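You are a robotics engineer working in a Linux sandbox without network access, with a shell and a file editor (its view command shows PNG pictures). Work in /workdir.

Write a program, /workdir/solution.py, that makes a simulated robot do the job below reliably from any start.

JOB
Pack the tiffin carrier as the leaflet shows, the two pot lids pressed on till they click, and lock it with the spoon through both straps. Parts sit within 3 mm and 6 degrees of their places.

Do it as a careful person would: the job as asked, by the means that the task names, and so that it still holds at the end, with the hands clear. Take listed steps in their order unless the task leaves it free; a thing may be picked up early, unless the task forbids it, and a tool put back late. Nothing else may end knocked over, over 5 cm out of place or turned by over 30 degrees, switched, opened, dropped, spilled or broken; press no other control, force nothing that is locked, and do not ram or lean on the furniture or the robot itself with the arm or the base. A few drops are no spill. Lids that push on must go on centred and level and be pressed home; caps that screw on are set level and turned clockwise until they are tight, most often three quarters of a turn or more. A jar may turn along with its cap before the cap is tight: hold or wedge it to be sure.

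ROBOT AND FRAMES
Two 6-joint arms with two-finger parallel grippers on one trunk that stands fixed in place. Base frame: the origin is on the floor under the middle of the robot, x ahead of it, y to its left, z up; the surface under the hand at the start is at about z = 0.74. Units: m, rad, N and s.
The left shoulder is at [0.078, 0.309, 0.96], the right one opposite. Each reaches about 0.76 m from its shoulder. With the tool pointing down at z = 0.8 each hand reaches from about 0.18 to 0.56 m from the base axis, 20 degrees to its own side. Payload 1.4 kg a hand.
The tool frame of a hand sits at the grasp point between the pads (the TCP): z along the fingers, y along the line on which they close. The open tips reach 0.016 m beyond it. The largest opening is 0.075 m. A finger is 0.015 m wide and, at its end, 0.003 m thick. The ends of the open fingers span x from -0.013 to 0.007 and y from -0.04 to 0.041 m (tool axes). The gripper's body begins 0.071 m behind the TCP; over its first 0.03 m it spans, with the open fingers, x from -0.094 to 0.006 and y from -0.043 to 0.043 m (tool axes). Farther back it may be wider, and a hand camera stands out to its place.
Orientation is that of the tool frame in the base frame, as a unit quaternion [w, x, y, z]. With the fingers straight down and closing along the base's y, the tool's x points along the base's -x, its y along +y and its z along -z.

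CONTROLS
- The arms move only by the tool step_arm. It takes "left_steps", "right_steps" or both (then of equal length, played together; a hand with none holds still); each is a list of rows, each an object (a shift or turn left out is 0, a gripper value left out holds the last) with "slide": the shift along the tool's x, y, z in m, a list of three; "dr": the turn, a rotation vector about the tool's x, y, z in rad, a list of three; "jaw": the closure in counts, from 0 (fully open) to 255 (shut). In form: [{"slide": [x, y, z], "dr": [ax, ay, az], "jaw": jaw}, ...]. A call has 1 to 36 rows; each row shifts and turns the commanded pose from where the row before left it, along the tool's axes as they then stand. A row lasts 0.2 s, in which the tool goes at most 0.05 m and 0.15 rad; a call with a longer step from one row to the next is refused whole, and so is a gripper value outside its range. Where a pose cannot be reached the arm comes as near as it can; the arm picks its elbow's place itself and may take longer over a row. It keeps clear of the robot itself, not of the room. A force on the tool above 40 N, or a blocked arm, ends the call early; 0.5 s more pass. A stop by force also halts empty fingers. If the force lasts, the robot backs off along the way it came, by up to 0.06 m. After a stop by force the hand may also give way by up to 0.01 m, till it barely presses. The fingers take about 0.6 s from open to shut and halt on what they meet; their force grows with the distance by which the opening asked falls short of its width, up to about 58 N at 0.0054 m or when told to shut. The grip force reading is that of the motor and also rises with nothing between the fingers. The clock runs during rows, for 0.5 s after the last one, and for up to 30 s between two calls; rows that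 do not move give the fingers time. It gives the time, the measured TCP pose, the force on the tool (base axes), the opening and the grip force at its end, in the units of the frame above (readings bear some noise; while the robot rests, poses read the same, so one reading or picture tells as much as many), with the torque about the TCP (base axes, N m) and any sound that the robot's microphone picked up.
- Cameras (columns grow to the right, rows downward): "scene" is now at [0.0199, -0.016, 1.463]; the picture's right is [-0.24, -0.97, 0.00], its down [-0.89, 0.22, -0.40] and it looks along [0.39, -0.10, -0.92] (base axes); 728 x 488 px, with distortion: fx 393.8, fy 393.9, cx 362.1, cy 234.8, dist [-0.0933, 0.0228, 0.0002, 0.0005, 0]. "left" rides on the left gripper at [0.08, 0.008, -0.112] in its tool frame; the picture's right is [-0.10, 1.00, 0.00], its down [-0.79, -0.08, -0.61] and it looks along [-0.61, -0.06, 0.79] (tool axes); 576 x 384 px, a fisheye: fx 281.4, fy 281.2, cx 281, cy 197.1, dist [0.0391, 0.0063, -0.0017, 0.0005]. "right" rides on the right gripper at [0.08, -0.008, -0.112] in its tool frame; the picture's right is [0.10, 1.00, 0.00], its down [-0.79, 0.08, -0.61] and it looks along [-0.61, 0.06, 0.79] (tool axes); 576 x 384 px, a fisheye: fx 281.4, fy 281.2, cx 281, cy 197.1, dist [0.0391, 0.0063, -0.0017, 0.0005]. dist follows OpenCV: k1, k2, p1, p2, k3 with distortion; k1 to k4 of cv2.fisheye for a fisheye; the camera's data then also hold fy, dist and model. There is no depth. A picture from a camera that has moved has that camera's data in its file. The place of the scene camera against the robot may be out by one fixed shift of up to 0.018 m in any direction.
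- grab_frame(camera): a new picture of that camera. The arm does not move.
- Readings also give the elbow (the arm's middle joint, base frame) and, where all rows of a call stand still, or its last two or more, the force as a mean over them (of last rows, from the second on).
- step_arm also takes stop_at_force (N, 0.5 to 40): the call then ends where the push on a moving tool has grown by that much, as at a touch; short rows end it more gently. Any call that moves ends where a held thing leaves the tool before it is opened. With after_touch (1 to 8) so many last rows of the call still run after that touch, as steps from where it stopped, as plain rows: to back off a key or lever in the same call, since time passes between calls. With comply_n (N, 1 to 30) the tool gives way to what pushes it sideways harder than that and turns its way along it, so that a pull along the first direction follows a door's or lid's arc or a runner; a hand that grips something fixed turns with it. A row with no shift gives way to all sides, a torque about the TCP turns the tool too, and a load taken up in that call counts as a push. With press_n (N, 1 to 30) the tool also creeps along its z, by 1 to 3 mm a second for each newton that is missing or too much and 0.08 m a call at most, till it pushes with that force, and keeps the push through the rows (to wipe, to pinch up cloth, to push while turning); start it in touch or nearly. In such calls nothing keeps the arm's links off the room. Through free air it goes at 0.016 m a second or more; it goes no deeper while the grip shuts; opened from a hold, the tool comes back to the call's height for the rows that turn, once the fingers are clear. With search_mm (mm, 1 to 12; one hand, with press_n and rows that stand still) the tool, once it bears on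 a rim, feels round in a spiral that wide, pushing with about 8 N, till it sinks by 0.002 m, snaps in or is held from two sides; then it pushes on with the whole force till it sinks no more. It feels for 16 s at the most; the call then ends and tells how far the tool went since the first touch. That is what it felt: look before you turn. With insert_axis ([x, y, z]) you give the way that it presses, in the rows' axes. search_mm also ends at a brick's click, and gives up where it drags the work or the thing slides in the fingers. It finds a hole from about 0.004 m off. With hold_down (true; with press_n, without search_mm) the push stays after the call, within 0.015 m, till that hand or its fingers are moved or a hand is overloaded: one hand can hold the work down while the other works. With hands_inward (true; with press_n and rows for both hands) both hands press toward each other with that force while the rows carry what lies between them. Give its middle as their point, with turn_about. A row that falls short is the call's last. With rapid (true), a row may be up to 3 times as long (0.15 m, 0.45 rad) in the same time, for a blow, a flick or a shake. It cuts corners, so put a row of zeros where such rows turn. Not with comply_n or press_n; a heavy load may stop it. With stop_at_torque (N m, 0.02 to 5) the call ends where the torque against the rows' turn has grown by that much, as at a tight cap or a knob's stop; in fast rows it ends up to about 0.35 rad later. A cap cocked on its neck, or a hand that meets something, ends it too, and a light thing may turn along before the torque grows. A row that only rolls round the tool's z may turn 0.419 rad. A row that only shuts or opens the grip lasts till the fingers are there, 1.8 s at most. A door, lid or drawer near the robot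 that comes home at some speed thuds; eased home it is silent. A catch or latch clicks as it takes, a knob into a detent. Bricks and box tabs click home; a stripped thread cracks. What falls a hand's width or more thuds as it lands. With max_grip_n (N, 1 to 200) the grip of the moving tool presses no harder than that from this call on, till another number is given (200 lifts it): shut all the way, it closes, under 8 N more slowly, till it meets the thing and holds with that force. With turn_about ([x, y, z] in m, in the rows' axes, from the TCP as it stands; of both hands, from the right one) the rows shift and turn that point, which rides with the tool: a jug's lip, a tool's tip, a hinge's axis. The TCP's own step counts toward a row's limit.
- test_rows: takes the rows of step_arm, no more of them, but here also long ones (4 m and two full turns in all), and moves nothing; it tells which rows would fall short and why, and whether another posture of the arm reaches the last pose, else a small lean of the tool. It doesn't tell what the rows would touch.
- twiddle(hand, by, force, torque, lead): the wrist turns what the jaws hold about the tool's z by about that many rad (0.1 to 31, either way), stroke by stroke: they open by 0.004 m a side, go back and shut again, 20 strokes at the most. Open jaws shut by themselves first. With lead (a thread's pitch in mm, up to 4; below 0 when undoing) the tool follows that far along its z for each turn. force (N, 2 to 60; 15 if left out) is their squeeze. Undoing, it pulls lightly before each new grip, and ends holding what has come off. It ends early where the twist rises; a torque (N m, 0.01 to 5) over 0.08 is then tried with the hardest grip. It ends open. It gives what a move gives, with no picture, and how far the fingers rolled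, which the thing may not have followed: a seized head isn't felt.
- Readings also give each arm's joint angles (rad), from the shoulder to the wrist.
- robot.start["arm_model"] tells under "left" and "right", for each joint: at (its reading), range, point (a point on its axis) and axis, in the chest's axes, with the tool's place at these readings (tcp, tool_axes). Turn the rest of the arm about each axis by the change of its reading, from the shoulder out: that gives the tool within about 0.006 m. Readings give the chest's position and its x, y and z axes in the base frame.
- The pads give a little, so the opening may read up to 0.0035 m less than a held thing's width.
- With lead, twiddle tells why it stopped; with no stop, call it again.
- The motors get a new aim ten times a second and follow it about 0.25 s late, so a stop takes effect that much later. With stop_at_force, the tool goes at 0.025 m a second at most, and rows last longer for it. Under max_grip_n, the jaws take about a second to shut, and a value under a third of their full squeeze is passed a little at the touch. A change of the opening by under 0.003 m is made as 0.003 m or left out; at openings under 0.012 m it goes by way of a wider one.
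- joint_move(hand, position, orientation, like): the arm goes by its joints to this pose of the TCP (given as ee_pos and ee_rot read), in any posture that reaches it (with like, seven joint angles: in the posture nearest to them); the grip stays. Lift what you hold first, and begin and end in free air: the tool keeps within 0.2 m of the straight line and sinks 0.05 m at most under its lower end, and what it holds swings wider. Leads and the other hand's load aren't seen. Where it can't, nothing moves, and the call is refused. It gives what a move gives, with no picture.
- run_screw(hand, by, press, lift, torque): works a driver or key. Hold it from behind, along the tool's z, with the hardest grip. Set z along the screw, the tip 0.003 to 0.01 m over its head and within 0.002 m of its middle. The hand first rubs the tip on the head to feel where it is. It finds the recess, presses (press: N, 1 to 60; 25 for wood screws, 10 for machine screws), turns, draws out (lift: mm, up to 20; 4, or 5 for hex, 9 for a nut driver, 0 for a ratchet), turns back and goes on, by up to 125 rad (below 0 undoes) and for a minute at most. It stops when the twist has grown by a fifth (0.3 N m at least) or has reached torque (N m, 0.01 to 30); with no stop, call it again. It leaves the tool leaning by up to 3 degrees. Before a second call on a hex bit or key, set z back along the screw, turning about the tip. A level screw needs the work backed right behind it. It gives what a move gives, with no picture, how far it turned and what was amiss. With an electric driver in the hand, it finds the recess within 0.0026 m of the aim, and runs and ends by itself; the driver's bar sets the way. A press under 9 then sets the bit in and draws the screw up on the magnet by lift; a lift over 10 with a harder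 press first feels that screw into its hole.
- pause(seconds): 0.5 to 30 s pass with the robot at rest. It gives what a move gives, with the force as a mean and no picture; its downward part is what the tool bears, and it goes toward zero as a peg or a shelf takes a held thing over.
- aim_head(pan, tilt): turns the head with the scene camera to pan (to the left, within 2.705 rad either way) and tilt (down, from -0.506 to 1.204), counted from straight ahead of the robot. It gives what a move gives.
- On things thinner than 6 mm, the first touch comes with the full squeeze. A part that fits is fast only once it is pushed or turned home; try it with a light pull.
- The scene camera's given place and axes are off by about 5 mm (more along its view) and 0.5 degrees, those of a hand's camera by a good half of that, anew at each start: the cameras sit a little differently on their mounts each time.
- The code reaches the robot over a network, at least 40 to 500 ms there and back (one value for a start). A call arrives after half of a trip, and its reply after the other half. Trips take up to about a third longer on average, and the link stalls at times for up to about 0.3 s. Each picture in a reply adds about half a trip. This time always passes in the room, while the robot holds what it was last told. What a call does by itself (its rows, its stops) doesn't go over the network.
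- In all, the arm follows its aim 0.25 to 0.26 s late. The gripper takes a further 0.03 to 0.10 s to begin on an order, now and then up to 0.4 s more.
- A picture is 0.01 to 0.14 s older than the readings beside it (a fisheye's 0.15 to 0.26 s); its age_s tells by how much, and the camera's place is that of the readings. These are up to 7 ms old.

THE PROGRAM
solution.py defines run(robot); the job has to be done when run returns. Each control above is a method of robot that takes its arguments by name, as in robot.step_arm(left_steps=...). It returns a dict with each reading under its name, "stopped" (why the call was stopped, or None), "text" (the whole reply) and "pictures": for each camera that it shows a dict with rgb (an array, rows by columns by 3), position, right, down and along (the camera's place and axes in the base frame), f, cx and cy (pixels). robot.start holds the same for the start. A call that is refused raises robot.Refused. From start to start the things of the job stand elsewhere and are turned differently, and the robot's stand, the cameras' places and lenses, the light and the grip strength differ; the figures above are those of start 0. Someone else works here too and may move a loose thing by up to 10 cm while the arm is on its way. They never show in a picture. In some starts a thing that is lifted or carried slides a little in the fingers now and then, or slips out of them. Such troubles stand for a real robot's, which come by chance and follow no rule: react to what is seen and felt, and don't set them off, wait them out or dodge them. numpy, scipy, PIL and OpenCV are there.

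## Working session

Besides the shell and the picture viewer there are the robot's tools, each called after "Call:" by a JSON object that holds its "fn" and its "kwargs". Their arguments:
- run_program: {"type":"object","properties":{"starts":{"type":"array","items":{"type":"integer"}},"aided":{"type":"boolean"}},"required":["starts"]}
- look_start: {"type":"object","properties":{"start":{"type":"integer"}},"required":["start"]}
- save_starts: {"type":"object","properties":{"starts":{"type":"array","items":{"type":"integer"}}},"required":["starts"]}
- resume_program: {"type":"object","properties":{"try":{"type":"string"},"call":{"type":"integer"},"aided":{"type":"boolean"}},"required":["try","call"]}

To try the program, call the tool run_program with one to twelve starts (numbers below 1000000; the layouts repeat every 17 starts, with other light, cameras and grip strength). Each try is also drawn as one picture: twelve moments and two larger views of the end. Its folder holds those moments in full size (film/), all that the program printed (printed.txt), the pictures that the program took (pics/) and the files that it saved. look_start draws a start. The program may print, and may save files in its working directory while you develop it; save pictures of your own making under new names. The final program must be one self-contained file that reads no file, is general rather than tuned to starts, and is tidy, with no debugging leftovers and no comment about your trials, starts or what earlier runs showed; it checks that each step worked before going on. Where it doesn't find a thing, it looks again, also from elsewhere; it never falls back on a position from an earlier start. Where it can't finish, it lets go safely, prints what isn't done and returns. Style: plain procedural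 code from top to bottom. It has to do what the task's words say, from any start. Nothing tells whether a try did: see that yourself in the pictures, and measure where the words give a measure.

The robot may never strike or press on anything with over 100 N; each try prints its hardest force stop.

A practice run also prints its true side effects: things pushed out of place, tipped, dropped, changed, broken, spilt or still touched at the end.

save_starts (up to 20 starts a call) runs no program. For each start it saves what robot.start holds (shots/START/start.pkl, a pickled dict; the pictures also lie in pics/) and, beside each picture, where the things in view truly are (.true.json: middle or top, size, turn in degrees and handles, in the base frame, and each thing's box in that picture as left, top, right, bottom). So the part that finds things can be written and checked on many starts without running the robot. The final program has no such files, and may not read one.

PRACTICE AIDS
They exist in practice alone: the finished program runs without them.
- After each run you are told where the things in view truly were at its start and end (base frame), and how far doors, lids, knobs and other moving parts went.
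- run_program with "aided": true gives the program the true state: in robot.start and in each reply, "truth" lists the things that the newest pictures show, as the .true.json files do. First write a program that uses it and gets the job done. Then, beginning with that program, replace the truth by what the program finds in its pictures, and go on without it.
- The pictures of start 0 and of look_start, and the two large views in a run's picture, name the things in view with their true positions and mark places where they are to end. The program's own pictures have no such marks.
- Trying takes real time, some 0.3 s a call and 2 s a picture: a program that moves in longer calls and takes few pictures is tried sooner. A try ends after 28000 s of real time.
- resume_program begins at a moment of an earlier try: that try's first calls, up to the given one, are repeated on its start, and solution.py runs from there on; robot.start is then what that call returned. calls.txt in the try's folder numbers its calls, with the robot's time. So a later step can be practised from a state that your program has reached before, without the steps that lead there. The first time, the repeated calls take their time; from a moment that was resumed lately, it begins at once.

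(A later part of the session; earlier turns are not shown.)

```bash
cd /workdir; sed -n 291,521p src/p3_filter.py
```

```text
    normal *= np.where((normal * outward).sum(1) < 0, -1, 1)[:, None]
    along = (normal[:, None] @ slope)[:, 0]
    return uv + normal * edges[:, 17:18], normal, np.hstack([along, np.cross(X, along)]), slope


def visible_edges(picture, edges, T, eye, in_view):
    edges = edges[facing(edges, T)]
    X = apply(T, edges[:, :3])
    edges = edges[(X[:, 2] > 0.02) & (sample(picture['clear'], project(picture, X)[None])[0] > 0)] if len(X) else edges
    if len(edges) and in_view:
        edges = edges[~hidden(apply(eye @ T, edges[:, :3]), eye[:3, 3], in_view)]
    return against_background(edges, eye @ T, eye[:3, 3]) if in_view else edges


def against_background(edges, T, eye):
    """Steel is known to be brighter than the table only; before wall or leaflet any contrast counts."""
    ray = apply(T, edges[:, :3]) - eye
    behind = eye + ray * ((TABLE - eye[2]) / np.minimum(ray[:, 2], -1e-6))[:, None]
    off_table = (behind[:, 0] > 0.62) | (behind[:, 0] < STAND_FRONT) | (behind[:, 1] < -0.75)
    silhouette = ((edges[:, 9:12] @ T[:3, :3].T) * ray).sum(1) > 0
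    edges = edges.copy()
    edges[off_table & silhouette & (edges[:, 12] == 1), 12] = 0
    return edges


def contrast(picture, edges, uv, normal, half):
    """The step in colour across each edge sample, at the pixels uv (samples, places, 2)."""
    across = half * normal.reshape(len(uv), -1, 2)
    step = sample(picture['image'], uv - across) - sample(picture['image'], uv + across)
    colour = edges[:, None, 12:15]
    return np.where(colour.any(-1), (step * colour).sum(-1), np.linalg.norm(step, axis=-1) * 0.7)


def best_shifts(picture, edges, uv, normal, scatter):
    """The few shifts in the picture, within the expected scatter, that suit an outline best."""
    reach = np.clip(3.5 * np.sqrt(np.diag(scatter)), 2, 50)
    stride = 1.0 if reach.max() < 15 else 1.5
    us, vs = [np.arange(-int(r / stride), int(r / stride) + 1) * stride for r in reach]
    shifts = np.column_stack(grid(us, vs))
    few = slice(None, None, len(edges) // 70 + 1)
    steps = contrast(picture, edges[few], uv[few, None] + shifts, normal[few], 1.5)
    weight = np.where(edges[few, 16], 1, 0.4)
    score = weight @ np.tanh(steps / 20) / weight.sum()
    score -= 0.01 * ((shifts @ np.linalg.inv(scatter + np.eye(2))) * shifts).sum(1)
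    score = score.reshape(len(us), len(vs)).astype(np.float32)
    peaks = np.flatnonzero(score >= cv2.dilate(score, np.ones((5, 5), np.uint8)))
    return shifts[peaks[np.argsort(-score.ravel()[peaks])[:3]]]


def edge_offsets(picture, edges, uv, normal, reach):
    """How far along its normal each sample's edge is found, and how clearly (0 to 1)."""
    offsets = np.arange(-reach - 0.5, reach + 0.6, 0.5)
    steps = contrast(picture, edges, uv[:, None] + normal[:, None] * offsets[:, None], normal, 0.6)
    middle = steps[:, 1:-1]
    peaks = np.where((middle >= steps[:, :-2]) & (middle >= steps[:, 2:]), middle, 0)
    best = np.argmax(np.sqrt(np.maximum(peaks, 0)) * np.exp(-0.7 * (offsets[1:-1] / reach) ** 2), 1)
    rows = np.arange(len(edges))
    a, b, c = steps[rows, best], steps[rows, best + 1], steps[rows, best + 2]
    place = offsets[best + 1] + 0.5 * np.clip(0.5 * (a - c) / (a - 2 * b + c - 1e-9), -0.5, 0.5)
    return place, np.clip((peaks[rows, best] - 2.5) / 4, 0, 1)


def fit_outline(picture, edges, T, prior, motion, reaches):
    """Refines the small motion that lays an outline on its edges; prior is its covariance."""
    for reach in reaches:
        uv, normal, J, _ = in_picture(picture, edges, to_pose(motion) @ T)
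        offset, clarity = edge_offsets(picture, edges, uv, normal, reach)
        # blur widens or shifts a whole outline a little: three nuisance terms allow for that
        nuisance = np.c_[0.3 * np.ones(len(uv)), 0.12 * normal]
        A, wanted, residual = np.hstack([J, nuisance]), offset + J @ motion, offset
        covariance = np.eye(9)
        covariance[:6, :6] = prior
        for scale in (0.6 * reach, 0.35 * reach, 0.3 * reach):
            weight = clarity / (1 + (residual / scale) ** 2) ** 2 / 0.45 ** 2
            H, b = A.T @ (A * weight[:, None]), A.T @ (weight * wanted)
            pull = np.linalg.solve(np.eye(9) + H @ covariance, b)
            residual = wanted - A @ covariance @ pull
        motion = (covariance @ pull)[:6]
    through = H[:6, 6:] @ np.linalg.inv(H[6:, 6:] + np.eye(3))
    found = clarity * (np.abs(residual) < 0.8)
    needed = edges[:, 16] if edges[:, 16].sum() >= 10 else np.ones(len(edges))
    return dict(motion=motion, H=H[:6, :6] - through @ H[6:, :6], pull=pull[:6], surprise=pull[:6] @ motion,
                found=found.sum(), share=found @ needed / needed.sum(), edges=edges, residual=residual, hits=found)


def match(picture, edges, where, in_view):
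    """Looks for an outline near where the filter expects it; None if too little of it is in view."""
    eye, eye_slope = camera_located(picture)
    T = inverse(eye) @ where[0]
    J = adjoint(inverse(eye)) @ (where[1] - eye_slope)
    prior = J @ belief['P'] @ J.T
    seen = visible_edges(picture, edges, T, eye, in_view)
    if len(seen) < 14:
        return None
    uv, normal, normal_slope, slope = in_picture(picture, seen, T)
    X = apply(T, seen[:, :3])
    drift = np.concatenate([slope, np.cross(X[:, None], slope)], -1).mean(0)
    scatter = drift @ prior @ drift.T
    wobble = np.sqrt(((normal_slope @ prior) * normal_slope).sum(1).max())
    starts, reaches = [np.zeros(6)], (2.5, 2, 1.5)
    if wobble > 1.0:
        gain = prior @ drift.T @ np.linalg.inv(scatter + 0.1 * np.eye(2))
        starts += [gain @ step for step in best_shifts(picture, seen, uv, normal, scatter)]
        reaches = (6, 4, 3, 2) if wobble > 3 else (3, 2)
    fits = [fit_outline(picture, seen, T, prior, start, reaches) for start in starts]
    fit = max(fits, key=lambda f: f['found'] * (1 - 0.005 * f['surprise']))
    if wobble > 1.0:
        seen = visible_edges(picture, edges, to_pose(fit['motion']) @ T, eye, None)
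        if len(seen) and in_view:
            seen = against_background(seen[~hidden(apply(eye @ T, seen[:, :3]), eye[:3, 3], in_view)], eye @ T, eye[:3, 3])
        if len(seen) < 14:
            return None
        fit = fit_outline(picture, seen, T, prior, fit['motion'], (2, 1.5))
    return dict(fit, J=J, prior=prior, pose=to_pose(fit['motion']) @ T)


def refit(picture, name, pose, sigma, in_view):
    """Fits a part's outline from a guess at its pose in the room, whatever the filter holds of it."""
    eye = camera_located(picture)[0]
    T = inverse(eye) @ pose
    prior = adjoint(T) @ np.diag(sigma ** 2) @ adjoint(T).T
    others = ({other: entry for other, entry in in_view[0].items() if other != name}, in_view[1])
    others[0][name] = inverse(pose)
    seen = visible_edges(picture, outline_of(name), T, eye, others)
    if len(seen) < 14:
        return dict(found=0, share=0)
    fit = fit_outline(picture, seen, T, prior, np.zeros(6), (4, 3, 2, 1.5))
    return dict(fit, pose=to_pose(fit['motion']) @ T, place=eye @ to_pose(fit['motion']) @ T)


def likeliest(picture, name, poses, edges, count):
    """Of many poses of a part in the room, the few distinct ones whose edges meet the most contrast."""
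    Ts = inverse(camera_located(picture)[0]) @ poses
    uv, ahead, out = [np.swapaxes(project(picture, apply(Ts, edges[:, :3] + step)), 0, 1)
                      for step in (0, 1e-4 * edges[:, 3:6], 1e-4 * edges[:, 9:12])]
    normal = unit((ahead - uv)[..., ::-1] * (1, -1))
    normal *= np.sign((normal * (out - uv)).sum(-1, keepdims=True))
    score = (np.tanh(contrast(picture, edges, uv, normal, 1.5) / 20) * sample(picture['clear'], uv)).sum(0)
    chosen = []
    for _ in range(count):
        chosen.append(np.argmax(score))
        score[np.linalg.norm(uv - uv[:, chosen[-1:]], axis=-1).mean(0) < 4] = -np.inf
    return poses[chosen]


def best_refit(picture, name, guesses, sigma, in_view):
    return max((refit(picture, name, guess, sigma, in_view) for guess in guesses), key=lambda fit: fit['found'])


def after_slip(picture, name, fit, in_view, far):
    """The best fit of a held part, had it slid or swung between the fingers; a tier slides round its own axis."""
    eye, T, edges = camera_located(picture)[0], pose_of(name), fit['edges']
    sigma = (5 * MM, 0.3 * MM, (20 if far else 4.5) * MM, DEG, (10 if far else 5) * DEG, 2 * DEG)
    root = adjoint(relative(things[name]['carrier'], name) @ PINCH) * sigma
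    if name in TIERS:
        root[:, 0] = (0, 0, 0, 0, 0, (10 if far else 5) * DEG)
    slips = (np.clip(rng.normal(size=(30000, 6)), -2, 2) * rng.uniform(0.3, 1.1, (30000, 1))) @ root.T
    uv, normal, slope, _ = in_picture(picture, edges, inverse(eye) @ T)
    steps = np.tanh(contrast(picture, edges, uv[:, None] + normal[:, None] * np.arange(-40, 41)[:, None], normal, 1.5) / 20)
    offsets = np.clip(slope @ adjoint(inverse(eye) @ T) @ slips.T + 40.5, 0, 80).astype(int)
    best = np.argsort(-np.take_along_axis(steps, offsets, 1).sum(0))[:400]
    guesses = likeliest(picture, name, T @ np.array([to_pose(slip) for slip in slips[best]]), edges, 4)
    return best_refit(picture, name, guesses, spread(2, 2, 2, 3), in_view)


def absorb(fit):
    spill = belief['P'] @ fit['J'].T
    belief['x'] += spill @ fit['pull']
    P = belief['P'] - spill @ np.linalg.solve(np.eye(6) + fit['H'] @ fit['prior'], fit['H']) @ spill.T
    belief['P'] = (P + P.T) / 2


def misses(fit):
    return len(fit['edges']) - fit['found']


def outdoes(other, fit):
    """Whether a fit from another guess is clearly better, or as good as one that had to be strained."""
    if other['share'] < 0.55 or fit['surprise'] > 30:
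        return other['share'] > 0.55 and other['found'] > 0.9 * fit['found']
    return other['found'] > 1.08 * fit['found'] + 9 and misses(other) < misses(fit) - 6


def convincing(fit, share=0.55):
    return fit is not None and fit['share'] > share and fit['found'] > 12 and fit['surprise'] < 30


def study(picture):
    """Updates the filter from a picture; tells for each part in view whether it was found."""
    picture['clear'] = open_view(picture)
    eye = camera_located(picture)[0]

    def prominence(name):
        X = apply(inverse(eye) @ pose_of(name), np.zeros((1, 3)))[0]
        return min(SHAPES[name]['radius'], 57) / np.linalg.norm(X) / (1 + 500 * uncertainty(name, 'table')[2])

    verdict, in_view = {}, blockers(picture['camera'])
    for name in sorted((name for name in things if not things[name].get('covered')), key=prominence, reverse=True):
        fit = match(picture, outline_of(name, picture['camera']), located(name), in_view)
        hand = things[name]['carrier']
        if hand == picture['camera'] and fit is not None and (misses(fit) > 6 or not convincing(fit)):
            other = after_slip(picture, name, fit, in_view, far=False)
            if max(fit['share'], other['share']) < 0.45 and name in ('frame', *TIERS):
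                other = after_slip(picture, name, fit, in_view, far=True)
            if outdoes(other, fit):
                note_slip(name, fit, other)
                set_thing(name, hand, inverse(pose_of(hand)) @ other['place'], spread(1.5, 1.5, 1.5, 1.5))
                in_view = blockers(hand)
                fit = match(picture, outline_of(name), located(name), in_view)
        if fit is not None:
            verdict[name] = dict(fit, good=convincing(fit, 0.55 if outline_of(name) is SHAPES[name]['edges'] else 0.4))
            if verdict[name]['good']:
                absorb(fit)
                in_view = blockers(picture['camera']) if fit['surprise'] > 1 else in_view
    return verdict


def study_fingers(picture):
    """Finds how a camera sits on its hand, from the outline of the open fingers."""
    hand = picture['camera']
    picture['clear'] = open_view(dict(picture, fingers=True))
    fit = match(picture, finger_edges(hand), located(hand), None)
    if convincing(fit):
        absorb(fit)
    return fit


def note_slip(name, fit, other):
    print('   SLIP', name, round(fit['found']), round(other['found']), (to_six(inverse(pose_of(name)) @ other['place']) * (1e3, 1e3, 1e3, 57, 57, 57)).round(1))
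```

```bash
cd /workdir; sed -n 1,280p src/p7_work.py
```

```text
# ---------------------------------------------------------------- the parts' ways into the carrier
# A stop on a part's way: the thing it is reckoned from, the place on that and the tolerance (mm).
# The last stop is where the part is to stay. Tiers and the top lid enter between the straps from
# the side, so that they cannot catch on the straps' tips.

HANDOVER = (0.33, 0.0)
SKEW = 165 * DEG
TAPS = np.array([(0, 0), (0, 1), (0, -1), (1, 0), (-1, 0), (0, 2), (0, -2), (1.4, -1.4), (1.4, 1.4), (-1.4, 1.4), (-1.4, -1.4), (0, 0)])


def stop(reference, place, tolerance, degrees=1.0):
    turns = degrees * np.array([DEG, DEG, max(0.8 * DEG, 0.015 * tolerance[1])])
    return dict(reference=reference, pose=shift(*np.array(place) * MM), tolerance=np.r_[np.array(tolerance) * MM, turns])


def straight_down(reference, heights, x=0, y=0, short=2.8):
    """From a loose stop to a fine one just above an opening, and on into it."""
    tolerances = [(2.5, 2.5, 4), (0.8, 0.8, 1.5)] + [(2, 2, 3)] * (len(heights) - 3) + [(2, 2, short)]
    return [stop(reference, (x, y, z), tolerance) for z, tolerance in zip(heights, tolerances)]


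def spoon_way():
    """Fine stops just before each strap, and steps all along so short that a blocked one cannot tip the carrier."""
    fine = {157: ((1.2, 0.9, 0.5), 0.6), 37: ((1.5, 1.2, 0.8), 0.7), 14.6: ((1.1, 4, 4), 2)}
    return [stop('frame', (171, 0, 213), (3, 1.5, 1.5)), stop('frame', (157.5, 0, 213), (2, 3, 3.5), 1.6)] + [
        stop('frame', (x, 0, 208.6), *fine.get(x, ((4, 3, 3.5), 1.6))) for x in (157, 147, 135, 122, 104, 86, 66, 52, 37, 27, 14.6)]


def tier_way(below):
    x, z = (0.8, 4) if below == 'frame' else (0, 45)
    return [stop('frame', (0, 58, 240), (8, 8, 8)), stop('frame', (0, 58, 200), (3, 6, 4)), stop('frame', (0, 24, 198.5), (1.5, 3, 1.5)),
            stop('frame', (0, 0, 198.5), (2.5, 2, 3)), stop('frame', (0, 0, 180), (3, 3, 5)),
            stop(below, (x, 0, z + 8.5), (0.7, 0.7, 2)), stop(below, (x, 0, z), (2, 2, 2.5))]


def inner_lid_way(tier):
    return [stop('frame', (0, 0, 238), (3, 3, 4))] + straight_down(tier, (0, 55, 44, 27.8))[1:]


WAYS = {'rice tier': tier_way('frame'), 'inner lid 1': inner_lid_way('rice tier'),
        'curry tier': tier_way('rice tier'), 'inner lid 2': inner_lid_way('curry tier'),
        'chapati tier': tier_way('curry tier'), 'inner lid 3': inner_lid_way('chapati tier'),
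        'empty tier': tier_way('chapati tier'),
        'red pot': straight_down('empty tier', (68, 20, 8.8), 0.6, 25.2),
        'green pot': straight_down('empty tier', (68, 20, 8.8), 0.6, -25.2),
        'red lid': straight_down('red pot', (66, 29.5, 19)), 'green lid': straight_down('green pot', (66, 29.5, 19)),
        'top lid': [stop('frame', (0, 55, 240), (8, 8, 8)), stop('frame', (0, 55, 204), (1.5, 6, 3)),
                    stop('empty tier', (0, 0, 55), (0.8, 0.8, 1.5)), stop('empty tier', (0, 0, 44.5), (2, 2, 3))],
        'handle': straight_down('frame', (247, 232, 220, 207), short=5),
        'spoon': spoon_way()}


def rise_of(name):
    """How far above its grasp a hand comes and goes."""
    return max(60, SHAPES[name]['height'] - SHAPES[name]['hold'][2] + 25) * MM


def table_way(name, spot, yaw):
    """The way down onto a spot of the table."""
    T = shift(*spot) @ turn('z', yaw)
    drop = max(0, 10 - SHAPES[name]['hold'][2]) * MM
    return [dict(stop('table', (0, 0, 0), (4, 4, 4.5)), pose=shift(z=z) @ T) for z in (rise_of(name), drop)]


def seat_on(name):
    """The pose that stops on a thing are reckoned from; on a tier it tends to the frame's axis, lest errors add up."""
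    toward = np.clip(relative('frame', name)[:2, 3] / 2, -0.6 * MM, 0.6 * MM) if name in TIERS else (0, 0)
    return pose_of(name) @ shift(*toward)


def poses_of(way):
    return np.array([seat_on(at['reference']) @ at['pose'] for at in way])


def like(name, T, near):
    """The likeness of a part's pose T whose heading is closest to that of the pose near."""
    angle = heading(inverse(T) @ near)
    return T @ turn('z', angle - wrap(angle, SHAPES[name]['period']) if 'period' in SHAPES[name] else angle)


def goal_at(name, at):
    return like(name, poses_of([at])[0], pose_of(name))


def miss_at(name, at):
    """How far a part is off a stop: its shift and turn in the stop's axes."""
    goal = poses_of([at])[0]
    return to_six(inverse(goal) @ like(name, pose_of(name), goal))


def plan(name, way, graze=0.0):
    """The next leg for a part: along its way or, where no grasp serves well, to a spot between."""
    picks = options(name, shift(z=np.array([rise_of(name), 0])) @ pose_of(name), graze=graze, shunned=room['tried'].get(name, ()))
    hands, care = (HANDS, 0.5) if way[-1]['reference'] == 'table' else (('right',), 1.2)
    puts = options(name, poses_of(way), hands, graze=graze, care=care)
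    best = dict(best_leg(picks, puts), way=way)
    total, between, detour = best['cost'], [], 4 if name == 'spoon' else 1
    if things[name]['carrier'] == 'table' and total > detour + picks['least'].min() + puts['least'].min():
        for spot in free_spots(name, HANDOVER, 10):
            for yaw in np.arange(0, SHAPES[name].get('period', 0.1) - 0.01, np.pi / 6):
                down = table_way(name, spot, yaw)
                middle = options(name, poses_of(down))
                between.append((detour + pair_bounds(picks, middle).min() + pair_bounds(middle, puts).min(), middle, down))
    for bound, middle, down in sorted(between, key=lambda entry: entry[0])[:15]:
        if bound < total - 0.5:
            second = best_leg(middle, puts, total - detour)['cost']
            first = best_leg(picks, middle, total - detour - second) if second < np.inf else dict(cost=np.inf)
            if detour + first['cost'] + second < total:
                best, total = dict(first, way=down), detour + first['cost'] + second
    if total < np.inf:
        return best
    if graze < 0.008:
        return plan(name, way, graze + 0.004)
    raise Trouble(f'no hand can take the {name} to its place')


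# ---------------------------------------------------------------- picking up and putting down

def weight_of(name):
    return (0, 0, -9.81 * SHAPES[name]['mass'])


def absent(fit):
    return fit is not None and fit['share'] < 0.4 and len(fit['edges']) > 20


def holding(hand, name):
    width = arms[hand]['width'] / MM
    return arms[hand]['gap'] == 0 and width > 1.2 and abs(width + 1.5 - SHAPES[name]['thickness']) < 4


def confirm(robot, hand, name, strict):
    """Looks at a part that is to be taken, and once more if it does not seem to be there."""
    for _ in range(2):
        fit = look(robot, hand).get(name)
        if fit is None or fit['good'] or not (strict or absent(fit)):
            return
        doubt(name, spread(4, 0.5, 0.3, 3 if 'period' in SHAPES[name] else 0))
    things[name].update(doubted=True, faint=True)
    raise Trouble(f'the {name} is not where it was')


def reach_for(robot, hand, name, grasp, height, tolerance):
    """Brings the open hand to a height above its grasp on a part, looking and correcting in turn."""
    hold = shift(*(grasp @ PINCH)[:3, 3])
    nose = inverse(grasp) @ hold
    slide(robot, hand, [shift(z=height) @ pose_of(name) @ grasp])
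    for _ in range(4):
        confirm(robot, hand, name, strict=False)
        goal = shift(z=height) @ pose_of(name) @ hold
        if settle(robot, hand, nose, goal, tolerance, 3):
            return
    if (np.abs(to_six(inverse(goal) @ pose_of(hand) @ nose)) > 2 * tolerance).any():
        raise Trouble(f'the {hand} hand does not get to the {name}')


def take(robot, hand, name, grasp):
    """Takes hold of a part by a grasp: the tool's pose on the part."""
    shape, half = SHAPES[name], opening(name) / MM / 2
    park(robot, OTHER[hand])
    renew_aim(robot, hand)
    go(robot, hand, readings_for(hand, shift(z=rise_of(name)) @ pose_of(name) @ grasp), opening(name))
    confirm(robot, hand, name, strict=things[name]['carrier'] == 'table' and not things[name].get('faint'))
    reach_for(robot, hand, name, grasp, rise_of(name) - 0.03, spread(2.5, 4, 2, 2))
    tips = apply(pose_of(name) @ grasp, block_points((-6, 7), (-half, half), (16,)))
    tolerance = spread(1.8, 1.4, 1.5, 1.5) * (1, 0.6 if name == 'spoon' else 1, 1, 1, 1, 1)
    reach_for(robot, hand, name, grasp, max(0, TABLE - tips[:, 2].min()), tolerance)
    fingers(robot, hand, 0, max_grip_n=shape.get('grip', 200))
    if not holding(hand, name):
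        raise Trouble(f'the fingers missed the {name}')
    set_thing(name, hand, relative(name, hand), spread(2, 1.5, 1.5, 2))
    arms[hand]['load_at'] = apply(relative(name, hand), UP[None] * 0.3 * shape['height'] * MM)[0]
    look(robot, hand)


def lift(robot, hand, name):
    slide(robot, hand, [shift(z=0.008) @ pose_of(hand)], load=weight_of(name))
    rise(robot, hand, 0.055)
    doubt(name, spread(1.5, 1.5, 2, 1.5))
    look(robot, hand)
    if not holding(hand, name):
        raise Trouble(f'the {name} has slipped out')


def tool_for(hand, name, T):
    """The tool's pose that brings the part in the hand to the pose T."""
    return T @ inverse(relative(name, hand))


def look_inside(robot, hand, way):
    """A look while a part may be touching the carrier and shifting it; the full carrier hardly moves."""
    if way is WAYS['spoon']:
        doubt('frame', spread(0.2, 0.03, 0.05, 0.1))
        for name in ('top lid', 'handle'):
            doubt(name, spread(0.3, 0.1, 0.05, 0.1))
        return look(robot, OTHER[hand], 'scene', hand)
    if way[-1]['reference'] != 'table':
        doubt('frame', spread(0.6, 0.1, 0.2, 0.6))
    return look(robot, hand)


def loosen(hand, name):
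    """Allows for a part having swung between the fingers."""
    doubt(name, np.array([MM, 0, MM, 0, 1.5 * DEG, 0]), relative(hand, name) @ PINCH)


def watch(robot, hand, name, way):
    """Sends the other hand to look on from the side, since the spoon's tip is hidden from the hand that holds it."""
    postures = readings_for(hand, tool_for(hand, name, poses_of(way)[[0, 6, -1]]))
    line = apply(pose_of('frame'), block_points((-60, 0, 60, 120, 180), (0,), (213,)))
    head_view = balls(np.linspace(line, room['head'], 20).reshape(-1, 3), -0.01)
    others = np.vstack([surroundings(), head_view] + [arm_balls(hand, q) for q in postures])
    go(robot, OTHER[hand], vantage(OTHER[hand], line[2], heading(pose_of('frame')), others))
    loosen(hand, name)
    doubt('frame', spread(1, 0.5, 0.4, 0.3))
    for part in ('top lid', 'handle'):
        doubt(part, spread(1.5, 1, 0.3, 0.5))


def strap_tips():
    return apply(pose_of('frame'), block_points((-60, 60), (0,), (215,)))


def leading(hand, name, goal, tolerance):
    """The leading point of the part in the hand, where that is with the part at the pose goal, and the tolerance."""
    nose = shift(SHAPES[name].get('nose', 0) * MM)
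    tolerance = tolerance if 'period' in SHAPES[name] else np.r_[tolerance[:5], 0.3]
    return inverse(pose_of(hand)) @ like(name, pose_of(name), goal) @ nose, goal @ nose, tolerance


def align(robot, hand, name, way, at):
    """Nudges and looks in turn till the part in the hand is at a stop; a part that does not follow is not forced."""
    stuck = 0
    for _ in range(4):
        nose, goal, tolerance = leading(hand, name, poses_of([at])[0], at['tolerance'])
        if settle(robot, hand, nose, goal, tolerance, 3):
            return
        stuck += (np.abs(to_six(inverse(goal) @ pose_of(hand) @ nose)) > tolerance + spread(3, 3, 2.5, 2.5)).any()
        look_inside(robot, hand, way)
        if way[-1]['reference'] != 'table' and np.linalg.norm(strap_tips() - room['tips'], axis=1).max() > 0.007:
            raise Trouble('the carrier is being pushed')
        if stuck > 1:
            raise Trouble(f'the {name} cannot be lined up')


def advance(robot, hand, name, way, start, end, last):
    """Goes from one stop to the next, if near by the joints that keep the line best; tells whether the part got there."""
    for beyond in (0.002 * (last and name != 'spoon'), 0.003):
        a, b = poses_of([start, end])
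        line = unit((inverse(b) @ a)[:3, 3])
        goal, turns = b @ shift(*-beyond * line), np.array([1, 0.8, 0.6] if name == 'spoon' else [1.5, 1.5, 1.2]) * DEG
        if np.linalg.norm(goal[:3, 3] - pose_of(name)[:3, 3]) > 0.026:
            slide(robot, hand, [tool_for(hand, name, like(name, goal, pose_of(name)))])
        else:
            nudge(robot, hand, best_step(hand, *leading(hand, name, goal, np.r_[(0.5 + 2 * line ** 2) * MM, turns])), free=False)
        if name == 'spoon' and miss_at(name, end)[:3] @ line > 0.006:
            note('step', name, end)
            return False
        look_inside(robot, hand, way)
        note('step', name, end)
        if not holding(hand, name):
            raise Trouble(f'the {name} has slipped out')
        if miss_at(name, end)[:3] @ line < max(end['tolerance'][:3] @ line ** 2, 0 if last else 0.004):
            return True
    return False


def leg_of(name, way):
    """The index of the stop that a part has passed last."""
    places = poses_of(way)[:, :3, 3]
    return np.argmin(rod_distance(pose_of(name)[None, :3, 3], places[:-1], places[1:]))


def follow(robot, hand, name, way):
    """Leads a part from stop to stop; where it is held up, it goes back and tries a little to the side."""
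    offset = np.zeros(3)
    for index in range(leg_of(name, way), len(way) - 1):
        a, b = poses_of(way[index:index + 2])
        along = np.argmax(np.abs(inverse(b) @ a)[:3, 3])
        across = np.eye(3)[[axis for axis in (1, 0, 2) if axis != along]] * SHAPES[name].get('tap', 1.3) * MM
```

```bash
cd /workdir; sed -n 281,554p src/p7_work.py
```

```text
        for aside in offset + TAPS @ across:
            start, end = [dict(at, pose=at['pose'] @ shift(*aside)) for at in way[index:index + 2]]
            align(robot, hand, name, way, start)
            note('aligned', name, way[index])
            if index == len(way) - 2 or name == 'spoon' and index in (2, 10):
                checkpoint(robot, name + ' hover')
            if advance(robot, hand, name, way, start, end, index == len(way) - 2):
                offset = aside
                break
            note('BLOCKED', name, end)
            slide(robot, hand, [shift(*(poses_of([start])[0] - pose_of(name))[:3, 3]) @ pose_of(hand)])
            loosen(hand, name)
            doubt('frame', spread(0.5, 0, 0, 0.3))
            look_inside(robot, hand, way)
        else:
            raise Trouble(f'the {name} does not go in')
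    if way is WAYS['spoon']:
        align(robot, hand, name, way, end)


def press(robot, hand, name, way):
    """Presses a pot's lid harder and harder, till it clicks."""
    for force in (8, 14, 19, 24, 29, 34):
        if not arms[hand]['clicked']:
            drive(robot, hand, arms[hand]['q'][None], 0.02, (0, 0, force))
            note(f'press {force}', name, way[-1])
    drive(robot, hand, arms[hand]['q'][None], load=(0, 0, 0))
    if not arms[hand]['clicked']:
        raise Trouble(f'the {name} does not click')


def let_go(robot, hand, name, way):
    """Opens the fingers, draws the hand off and checks that the part has stayed at its place."""
    at = way[-1]
    if np.abs(arms[hand]['load']).max() > 1.5:
        drive(robot, hand, arms[hand]['q'][None], load=(0, 0, 0))
    arms[hand]['load'] = np.zeros(3)
    place = like(name, relative(name, at['reference']), at['pose'])
    fingers(robot, hand, opening(name))
    arms[hand]['way'] = None
    set_thing(name, at['reference'], place, spread(1.5, 1.5, 1.2, 1.5))
    things[name]['packed'] = at['reference'] != 'table'
    gone = []
    for up in (0.025, max(rise_of(name), -np.diff(poses_of(way)[[0, -1], 2, 3])[0]) - 0.025):
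        rise(robot, hand, up, 0.08)
        fit = look_inside(robot, hand, way).get(name)
        gone.append(fit is not None and fit['share'] < 0.48 if name == 'spoon' else name in TIERS and absent(fit))
        note('left', name, at)
    for flat in ('frame', name):
        if things[flat]['carrier'] == 'table':
            lay_flat(flat)
    if packed(name) and not arms[hand]['clicked'] and (all(gone) or not in_place(name)):
        things[name]['packed'] = False
        raise Trouble(f'the {name} does not sit right')


def in_place(name):
    limits = spread(2.8, 5.5, 5, 2.5) * (1, 1, 1, 3, 1, 1) if name == 'spoon' else spread(4, 5.5, 5, 5)
    return (np.abs(miss_at(name, WAYS[name][-1])) < limits).all()


def bring(robot, hand, name, way, end):
    """Carries the part in the hand to the start of its way; end is the likeness in which it is to arrive."""
    go(robot, hand, readings_for(hand, tool_for(hand, name, like(name, poses_of(way)[0], end))))


def put(robot, hand, name, way):
    """Takes the part in the hand along the rest of its way and leaves it at the end."""
    arms[hand].update(way=way, clicked=False)
    if way is WAYS['spoon']:
        watch(robot, hand, name, way)
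    if not carrier_seen(look_inside(robot, hand, way)) and way[-1]['reference'] != 'table':
        doubt('frame', spread(3, 0, 0, 1))
        if not carrier_seen(look_inside(robot, hand, way)):
            raise Trouble('the carrier is not where it was')
    room['tips'] = strap_tips()
    follow(robot, hand, name, way)
    if 'pot' in way[-1]['reference']:
        press(robot, hand, name, way)
    let_go(robot, hand, name, way)


def carry(robot, name, way):
    """Takes a part along a way or, where it has to change grasps, to a spot between."""
    leg, on_table = plan(name, way), things[name]['carrier'] == 'table'
    hand = leg['hand']
    print('=====', name, hand, round(leg['cost'], 1), 'lean %.0f' % (tilt(leg['grasp'] @ DOWN) / DEG), leg['grasp'][:3, 3] / MM,
          leg['way'][-1]['reference'], leg['end'][:2, 3] / MM)
    set_turned(name, inverse(pose_of(name)) @ leg['start'])
    room['tried'].setdefault(name, []).append(pose_of(name) @ leg['grasp'])
    take(robot, hand, name, leg['grasp'])
    if on_table:
        lift(robot, hand, name)
        bring(robot, hand, name, leg['way'], leg['end'])
    else:
        drive(robot, hand, arms[hand]['q'][None], load=weight_of(name))
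    print('  in hand', to_six(leg['grasp'] @ relative(name, hand)) * (1e3, 1e3, 1e3, 57, 57, 57), arms[hand]['width'])
    put(robot, hand, name, leg['way'])
    room['tried'][name].pop()


# ---------------------------------------------------------------- after a mishap

def back_out(robot, hand, name):
    """Takes the part in the hand back to the start of the way that it is on, or else a little up."""
    way = arms[hand]['way']
    if way is None:
        return rise(robot, hand, 0.03)
    ahead, *places = poses_of(way)[leg_of(name, way) + 1::-1, :3, 3]
    line = unit(ahead - places[0])
    here = ahead + line * ((pose_of(name)[:3, 3] - ahead) @ line)
    slide(robot, hand, [shift(*place - here) @ pose_of(hand) for place in places], 0.04, weight_of(name))
    arms[hand]['way'] = None


def set_aside(robot, hand, name):
    """Stands the part in the hand on a free spot of the table."""
    grasp, best = inverse(relative(name, hand)), (np.inf, None, None)
    for spot in free_spots(name, pose_of(name)[:2, 3], 12):
        for yaw in np.arange(0, SHAPES[name].get('period', 0.1) - 0.01, np.pi / 6):
            way = table_way(name, spot, yaw)
            option = options(name, poses_of(way), (hand,), grasp)
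            option['least'] += 4 * travel(readings_for(hand, option['ways'][:, 0] @ grasp), arms[hand]['q'])
            cost, poses = full_cost(option, (HANDS.index(hand), 0))
            best = min(best, (cost, way, poses), key=lambda entry: entry[0])
    if best[1] is None:
        raise Trouble(f'no room to set the {name} down')
    bring(robot, hand, name, best[1], best[2][-1])
    put(robot, hand, name, best[1])


def fallen(name, way):
    """Enters a part that has left the fingers: in the carrier if it was over it, else on the table below."""
    T = upright(pose_of(name))
    if way and way[-1]['reference'] != 'table':
        at = way[-1]
        x, y = miss_at(name, at)[:2]
        if np.hypot(x, y) < (0.06 if name == 'spoon' else 0.015):
            T = like(name, at['pose'] @ shift(x, y), relative(name, at['reference']))
            return set_thing(name, at['reference'], T, spread(5, 4, 4, 4))
    set_thing(name, 'table', shift(*T[:2, 3]) @ turn('z', heading(T)), standing(name, 8, 8))


def free_hands(robot):
    """Sets down what the hands hold, and parks them."""
    for hand in sorted(HANDS, key=lambda hand: cargo_of(hand) is None):
        arm, name = arms[hand], (cargo_of(hand) or [None])[0]
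        if arm['way'] and arm['way'][-1]['reference'] != 'table':
            doubt('frame', spread(2, 0, 0, 3))
        if name and holding(hand, name):
            back_out(robot, hand, name)
            look(robot, 'scene')
            set_aside(robot, hand, name)
        elif travel(arm['q'], PARKED) > 0.03:
            way = arm['way']
            arm.update(load=np.zeros(3), way=None)
            if name:
                fallen(name, way)
            if arm['gap'] == 0:
                fingers(robot, hand, arm['width'] + 0.016)
            rise(robot, hand, 0.05)
    for hand in SIDE:
        park(robot, hand)


def review(robot):
    """Brings the places of the carrier and the loose parts up to date; what neither hand nor head found is sought anew."""
    picture = inspect(robot, 'scene')
    verdict = picture['verdict']
    for name in list(things):
        if things[name].pop('doubted', False) and not (name in verdict and verdict[name]['good']):
            del things[name]
    if packed('rice tier') and not carrier_seen(verdict):
        find_carrier(robot)
        picture = inspect(robot, 'scene')
    if packed('rice tier'):
        check_heading(picture)
    find_missing(robot)


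def give_up(robot):
    """Lowers whatever is still held till it rests, lets go and draws the hands back."""
    with contextlib.suppress(Trouble):
        return free_hands(robot)
    for hand in SIDE:
        name = (cargo_of(hand) or [None])[0]
        if name and arms[hand]['way'] is None:
            path = straight(hand, [pose_of(hand), shift(z=TABLE - pose_of(name)[2, 3]) @ pose_of(hand)])
            with contextlib.suppress(Trouble):
                send(robot, hand, rows_to(hand, aims_for(hand, path, 0, arms[hand]['load'])), stop_at_force=12)
        if name:
            fallen(name, None)
        arms[hand]['load'] = np.zeros(3)
        with contextlib.suppress(Trouble):
            fingers(robot, hand, opening(name) if name else 0.075)
            rise(robot, hand, 0.08)
            park(robot, hand)


# ---------------------------------------------------------------- the job

def siting():
    """The next errand for standing the frame where the right hand works best: straps nearly in line with that arm."""
    out = pose_of('frame')[:2, 3] - SHOULDER['right'][:2, 3]
    skew = wrap(np.arctan2(out[1], out[0]) - SKEW - heading(pose_of('frame')), np.pi)
    reach, angle = grid(np.arange(0.36, 0.402, 0.005), np.arange(0, 56, 1) * DEG)
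    spots = SHOULDER['right'][:2, 3] + reach[:, None] * np.c_[np.cos(angle), np.sin(angle)]
    fixed = (cdist(spots, room['clutter'][:, :2]) - room['clutter'][:, 3]).min(1) - 0.062
    nearest = np.argmin(np.linalg.norm(spots - pose_of('frame')[:2, 3], axis=1))
    if abs(skew) < 6 * DEG and np.linalg.norm(spots[nearest] - pose_of('frame')[:2, 3]) < 0.012 and fixed[nearest] > 0.07:
        if np.cos(np.arctan2(out[1], out[0]) - heading(pose_of('frame'))) > 0:
            set_turned('frame', turn('z', np.pi))
        return None
    gaps = {name: cdist(spots, apply(pose_of(name), SHAPES[name]['points'])[:, :2]).min(1) - 0.062 for name in things if name != 'frame'}
    costs = ((reach - 0.375) / 0.03) ** 2 + (angle - 0.5) ** 2 + 30 * np.maximum(0, 1 - fixed / 0.1)
    for name, gap in gaps.items():
        costs += np.where(gap < 0.012, 30 if name == 'spoon' else 2.5, np.maximum(0, 1.5 - gap / 0.016))
    best = np.argmin(costs)
    for name, gap in gaps.items():
        if gap[best] < 0.012:
            T = pose_of(name)
            return name, table_way(name, free_spots(name, T[:2, 3], 1, [(*spots[best], TABLE, 0.075)])[0], heading(T))
    return 'frame', table_way('frame', spots[best], angle[best] - SKEW)


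def next_errand():
    """The next part to be moved, and its way; parts that later ones hide are no longer looked for."""
    done = list(itertools.takewhile(packed, WAYS))
    for i, name in enumerate(done):
        things[name]['covered'] = any(later in TIERS + ('top lid',) for later in done[i + 1:])
    name = list(WAYS)[len(done)]
    return (siting() if things['rice tier']['carrier'] == 'table' else None) or (name, WAYS[name])


def pack(robot):
    """Runs errand after errand; after a mishap it frees the hands and goes on."""
    mishaps, upset = 0, False
    for _ in range(100):
        try:
            if upset:
                free_hands(robot)
            upset = False
            checkpoint(robot, 'errand')
            review(robot)
            carry(robot, *next_errand())
        except Trouble as trouble:
            print(f'Mishap: {trouble}.')
            mishaps, upset = mishaps + 1, True
        if packed('spoon'):
            return
        if mishaps > 24:
            break
    raise Trouble('too much has gone wrong')


def run(robot):
    begin_belief()
    begin_arms(robot)
    try:
        survey(robot)
        pack(robot)
        free_hands(robot)
        print('The carrier is packed and locked.')
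    except Trouble as trouble:
        give_up(robot)
        print(f'Stopped, as {trouble}. Not in place:', ', '.join(name for name in WAYS if not packed(name)) or 'nothing')


def note(*a):
    pass


def checkpoint(*a):
    pass
```

```bash
cd /workdir; cat src/p4_plan.py
```

```text
# ---------------------------------------------------------------- room to move
# Paths are arrays of joint readings. A cargo is a part's name with its pose in the hand.

FAR = 0.06
LEVERS = np.array([0.45, 0.45, 0.4, 0.22, 0.17, 0.1])
room = {}


def balls(points, radius=0.0):
    return np.column_stack([points, np.broadcast_to(radius, len(points))])


def arm_balls(hand, q):
    frames = true_links(hand, q)
    starts, ends, radii = arm_rods(hand, frames)
    along = starts + np.linspace(0, 1, 7)[:, None, None] * (ends - starts)
    fingers = [apply(frames[6] @ shift(y=aside), piece['corners']) for piece, aside in hand_pieces(arms[hand]['width'])]
    return np.vstack([balls(along.reshape(-1, 3), np.tile(radii, 7) + 0.01), balls(np.vstack(fingers), 0.02)])


def surroundings(without=()):
    """Balls (x, y, z, radius) that stand for all things in the room but the arms and the named parts."""
    neck = balls(block_points((-20,), (0,), np.arange(900, 1500, 50)), 0.075)
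    parts = [balls(apply(pose_of(name), SHAPES[name]['points'])) for name in things if name not in without]
    return np.vstack([room['clutter'], neck] + parts)


def off_stand(hand, frames, corners):
    """The gap between an arm and the slab that the robot's shoulders stand on."""
    starts, ends, radii = arm_rods(hand, frames)
    points = np.concatenate([apply(frames[6], corners), starts[:, 1:], ends[:, 1:]], 1)
    gaps = np.maximum(points[..., 0] - STAND_FRONT, points[..., 2] - STAND_TOP) - 0.007
    return (gaps - np.r_[np.zeros(len(corners)), radii[1:], radii[1:]]).min(1)


def clearance(hand, path, width, others, cargo=None, ground=None):
    """How near the arm, the hand and its cargo come to anything, at each point of a path."""
    frames = true_links(hand, path)
    starts, ends, radii = arm_rods(hand, frames)
    corners = np.vstack([piece['corners'] + (0, aside, 0) for piece, aside in hand_pieces(width)])
    body = apply(frames[6], corners)
    gap = np.minimum(off_stand(hand, frames, corners), off_stand(hand, links(hand, path), corners))
    gap = np.minimum(np.minimum(gap, FAR), body[..., 1].min(1) - room['wall'])
    for end in (starts[:, 1:], ends[:, 1:]):
        above = np.minimum(end[..., 2] - (ground or TABLE), end[..., 1] - room['wall'])
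        gap = np.minimum(gap, (above - radii[1:]).min(1))
    if ground:
        gap = np.minimum(gap, body[..., 2].min(1) - ground)
    foot = starts[:, :1] - (0, 0, 0.07)
    outer = np.concatenate([body, ends[:, -1:]], 1)
    own = rod_distance(outer, np.concatenate([foot, starts[:, :1]], 1), np.concatenate([starts[:, :1], ends[:, :1]], 1))
    gap = np.minimum(gap, own.min((1, 2)) - 0.064)
    for i in range(len(radii)):
        span = np.vstack([starts[:, i], ends[:, i]])
        reach = (radii[i] + FAR + others[:, 3])[:, None]
        near = others[((others[:, :3] > span.min(0) - reach) & (others[:, :3] < span.max(0) + reach)).all(1)]
        if len(near):
            distance = rod_distance(near[:, :3], starts[:, i:i + 1], ends[:, i:i + 1])[..., 0]
            gap = np.minimum(gap, (distance - near[:, 3]).min(1) - radii[i])
    local = apply(inverse(frames[6]), others[:, :3])
    local[..., 1] = np.abs(local[..., 1])
    at, which = np.nonzero((np.abs(local - (-0.045, 0, -0.034)) - others[:, 3:] < np.array([52, 65, 50]) * MM + FAR).all(-1))
    near = local[at, which]
    inside = [((near - (0, aside, 0)) @ piece['planes'][:, :3].T + piece['planes'][:, 3]).max(1)
              for piece, aside in [(PALM, 0)] + [(piece, width / 2) for piece in FINGERS[1]]]
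    np.minimum.at(gap, at, np.min(inside, 0) - others[which, 3])
    if cargo:
        shape, T = SHAPES[cargo[0]], frames[6] @ cargo[1]
        local = apply(inverse(T), others[:, :3]) / MM
        local[..., 0] = np.maximum(np.abs(local[..., 0]) - shape['radius'] + shape['girth'], 0)
        aside = np.linalg.norm(local[..., :2], axis=-1) - shape['girth']
        beyond = np.maximum(aside, np.abs(local[..., 2] - shape['height'] / 2) - shape['height'] / 2) * MM
        front = np.maximum(T[:, 0, 3] - shape['radius'] * MM - STAND_FRONT, T[:, 2, 3] - STAND_TOP)
        own = rod_distance(T[:, None, :3, 3], starts[:, :1], ends[:, :1])[:, 0, 0] - shape['radius'] * MM - 0.06
        gap = np.min([gap, (beyond - others[:, 3]).min(1), front, own, T[:, 2, 3] - ground,
                      T[:, 1, 3] - shape['radius'] * MM - room['wall']], 0)
    return gap


def straight(hand, poses, step=0.008):
    """The path along straight lines through the given poses of the tool."""
    way = [poses[0]]
    for a, b in zip(poses, poses[1:]):
        motion = to_six(inverse(a) @ b)
        count = int(max(np.linalg.norm(motion[:3]), 0.2 * np.linalg.norm(motion[3:])) / step) + 1
        way += [a @ to_pose(motion * (i + 1) / count) for i in range(count)]
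    return readings_for(hand, np.array(way))


def levelled(hand, path, cargo):
    """Postures with the wrist turned so that the cargo is level."""
    if cargo is None:
        return path
    frames = true_links(hand, path)
    T, wrist = frames[6] @ cargo[1], shift(*frames[4][:, :3, 3].T)
    righting = turn('z', heading(T)) @ inverse(T) @ shift(*T[:, :3, 3].T)
    return readings_for(hand, wrist @ righting @ inverse(wrist) @ frames[6])


def travel(a, b):
    return np.linalg.norm((a - b) * LEVERS, axis=-1)


def blend(hand, a, b, cargo):
    """From one posture to another by the joints, with the cargo kept level on the way."""
    share = np.linspace(0, 1, int(travel(a, b) / 0.015) + 3)[:, None]
    path = levelled(hand, a + share * (b - a), cargo)
    return path + (1 - share) * (a - path[0]) + share * (b - path[-1])


def route(hand, start, goal, width, cargo=None):
    """A free path between two postures: the shortest over waypoints above them and strewn between."""
    others = np.vstack([surroundings(cargo[:1] if cargo else ()), arm_balls(OTHER[hand], arms[OTHER[hand]]['q'])])
    nodes = ends = np.array([start, goal])
    tight = clearance(hand, ends, width, others, cargo, room['ground'])
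    tools = true_links(hand, ends)[6]

    def slack(path, margin):
        away = np.linalg.norm(true_links(hand, path)[6][:, None, :3, 3] - tools[:, :3, 3], axis=-1)
        wanted = np.minimum(margin, (tight - 0.003 + 8 * margin * np.maximum(away - 0.015, 0)).min(1))
        return np.minimum(0.2 * (joint_room(path) - min(0.03, joint_room(ends).min() - 0.01)),
                          clearance(hand, path, width, others, cargo, room['ground']) - wanted)

    for count, margin in ((30, 0.024), (120, 0.022), (200, 0.016), (200, 0.01)):
        rise = np.repeat(np.arange(0.03, 0.3, 0.03), 2)
        above = readings_for(hand, shift(z=rise) @ np.tile(tools, (len(rise) // 2, 1, 1)))
        between = start + rng.uniform(-0.1, 1.1, (count, 6)).mean(1, keepdims=True) * (goal - start)
        between = np.where(rng.random((count, 1)) < 0.5, between, ends[rng.integers(2, size=count)])
        offsets = rng.normal((-0.03, 0, 0.08), (0.06, 0.06, 0.09), (count, 3))
        strewn = readings_for(hand, shift(*offsets.T) @ true_links(hand, between + rng.normal(0, 0.15, (count, 6)))[6])
        fresh = levelled(hand, np.vstack([above, strewn]), cargo)
        nodes = np.vstack([nodes, fresh[slack(fresh, margin) > 0]])
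        cost, legs, scaled = travel(nodes[:, None], nodes) + 0.03, {}, nodes * LEVERS
        for _ in range(30 + count // 2):
            before = dijkstra(cost, indices=0, return_predecessors=True)[1]
            if before[1] < 0:
                break
            chain = [1]
            while chain[0] != 0:
                chain.insert(0, before[chain[0]])
            for i, j in zip(chain, chain[1:]):
                if (i, j) not in legs:
                    legs[i, j] = blend(hand, nodes[i], nodes[j], cargo)
                    free = slack(legs[i, j], margin)
                    if free.min() < 0 or np.abs(np.diff(legs[i, j], axis=0)).max() > 0.35:
                        worst = scaled[i] + np.argmin(free) / (len(free) - 1) * (scaled[j] - scaled[i])
                        cost[rod_distance(worst[None], scaled[:, None], scaled[None])[:, 0] < -1.5 * free.min()] = np.inf
                        cost[i, j] = cost[j, i] = np.inf
                        break
            else:
                return np.vstack([start[None]] + [legs[pair][1:] for pair in zip(chain, chain[1:])])
    raise Trouble(f'no free way for the {hand} hand')


# ---------------------------------------------------------------- where to take hold

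def grasps(name):
    """Poses of the tool on a part, with their cost: the camera sees best with little lean."""
    shape = SHAPES[name]
    around, yaw, roll, lean = grid(shape.get('around', (0,)), shape.get('facings', (0,)), shape.get('rolls', (0,)),
                                   (*range(-32, 41, 8), 46, 50, 53))
    poses = (turn('z', around * DEG) @ shift(*np.array(shape['hold']) * MM) @ turn('x', roll * DEG)
             @ pointing(yaw * DEG, lean * DEG) @ inverse(PINCH))
    costs = (np.maximum(0, lean - 12) / 18) ** 2 + (np.minimum(0, lean) / 25) ** 2 + (around / 90) ** 2
    return poses, costs + (roll / shape.get('bad_roll', 20)) ** 2


def likenesses(name):
    """The turns about its axis that leave a part looking the same."""
    return turn('z', np.arange(0, 2 * np.pi - 0.01, SHAPES[name].get('period', 10 * DEG)))


def opening(name):
    return min(0.075, (SHAPES[name]['thickness'] + 2 * SHAPES[name]['spare']) * MM)


def strain(path):
    """The cost of postures near the ends of the joints' travel or with a nearly straight elbow."""
    return (np.maximum(0, 1 - joint_room(path) / 0.3) ** 2 + np.maximum(0, 4.5 - (path[..., 2] - CRANK) / 0.2) ** 2
            + 0.05 * path[..., 5] ** 2)


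def options(name, poses, hands=HANDS, grasp=None, graze=0.0, shunned=(), care=0.5):
    """The least cost of leading a part through poses, by hand, grasp and likeness of the part.

    It is higher where the stand would hide the part from the hand's camera, and near shunned poses of the tool;
    care is the weight of the grasp's own cost.
    """
    tools, own = grasps(name) if grasp is None else (grasp[None], np.zeros(1))
    ways = poses @ likenesses(name)[:, None]
    last = ways[:, -1] @ tools[:, None]
    extra = care * own[:, None] + sum(np.exp(-((last - T)[..., :3, :3] ** 2).sum((-2, -1)) / 0.12) for T in shunned)
    least = np.full((2, len(tools), len(ways)), np.inf)
    for hand in hands:
        keys = readings_for(hand, ways @ tools[:, None, None])
        unseen = np.clip(behind_stand(poses[-1, :3, 3], (last @ MOUNT[hand])[..., :3, 3]) / 0.05 + 0.5, 0, 1)
        least[HANDS.index(hand)] = np.where(joint_room(keys).min(-1) > 0.06, strain(keys).max(-1) + extra + 5 * unseen ** 2, np.inf)
    return dict(name=name, ways=ways, tools=tools, least=least, known={}, others=surroundings((name,)) - (0, 0, 0, graze))


def full_cost(option, key):
    """The cost of a hand and grasp with regard to what stands around, and the part's poses in their best likeness."""
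    if key not in option['known']:
        hand, grasp, width = HANDS[key[0]], option['tools'][key[1]], opening(option['name'])
        costs, best = option['least'][key], (np.inf, None)
        for i in np.argsort(costs):
            if costs[i] >= best[0]:
                break
            way = option['ways'][i]
            keys = readings_for(hand, way @ grasp)
            own = balls(apply(way[-1], SHAPES[option['name']]['points']))
            gap = min(clearance(hand, keys, width, option['others']).min(),
                      0.006 + clearance(hand, keys[-1:], width, own)[0])
            if gap > 0.002:
                path = straight(hand, way @ grasp, 0.015)
                gap = min(gap, clearance(hand, path, width, option['others']).min())
                cost = costs[i] + 3 * max(0, 1 - gap / 0.014) ** 2
                if gap > 0.002 and cost < best[0] and np.abs(np.diff(path, axis=0)).max() < 0.3:
                    best = (cost, way)
        option['known'][key] = best
    return option['known'][key]


def pair_bounds(first, last):
    return first['least'].min(-1) + last['least'].min(-1)


def best_leg(first, last, limit=np.inf):
    """The cheapest hand and grasp that serve at both ends of a leg."""
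    bounds, best = pair_bounds(first, last), dict(cost=limit)
    for key in zip(*np.unravel_index(np.argsort(bounds, None), bounds.shape)):
        if bounds[key] >= best['cost']:
            break
        cost, arrival = full_cost(last, key)
        if cost < best['cost'] and cost + full_cost(first, key)[0] < best['cost']:
            hand, grasp, departure = HANDS[key[0]], last['tools'][key[1]], full_cost(first, key)[1]
            transit = blend(hand, *readings_for(hand, np.array([departure[0], arrival[0]]) @ grasp), (None, inverse(grasp)))
            cost += full_cost(first, key)[0] + 20 * max(0, 0.03 - joint_room(transit).min())
            if cost < best['cost']:
                best = dict(cost=cost, hand=hand, grasp=grasp, start=departure[-1], end=arrival[-1])
    return best if 'hand' in best else dict(cost=np.inf)


def vantage(hand, target, along, others):
    """A posture from which a hand's camera looks at a point from a little above, and from the side of a heading."""
    yaw, distance = grid(np.arange(0, 360, 4) * DEG, np.arange(0.22, 0.42, 0.02))
    eyes = shift(*target) @ pointing(yaw, 63 * DEG) @ shift(z=-distance)
    postures = readings_for(hand, shift(*eyes[:, :3, 3].T) @ pointing(yaw, 46 * DEG) @ shift(*-MOUNT[hand][:3, 3]))
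    costs = strain(postures) + ((np.abs(wrap(yaw - along)) - 70 * DEG) / 0.5) ** 2 + (distance - 0.22) / 0.06
    free = (joint_room(postures) > 0.06) & (clearance(hand, postures, 0.075, others, ground=room['ground']) > 0.025)
    if not free.any():
        raise Trouble(f'the {hand} hand has no place to watch from')
    return postures[np.argmin(np.where(free, costs, np.inf))]


def free_spots(name, near, count, reserved=()):
    """Places on the table with room for a part, the nearest to a point first."""
    spots = np.column_stack(grid(np.arange(0.2, 0.6, 0.01), np.arange(-0.6, 0.4, 0.01)))
    others = np.vstack([surroundings((name,)), *reserved])
    gap = (cdist(spots, others[:, :2]) - others[:, 3]).min(1)
    gap = np.minimum(gap, spots[:, 0] - STAND_FRONT) - SHAPES[name]['radius'] * MM
    costs = np.where(gap > 0.01, np.linalg.norm(spots - near, axis=1) + 2 * np.maximum(0, 0.03 - gap), np.inf)
    chosen = []
    while len(chosen) < count and costs.min() < np.inf:
        chosen.append(spots[np.argmin(costs)])
        costs[np.linalg.norm(spots - chosen[-1], axis=1) < 0.04] = np.inf
    return chosen
```

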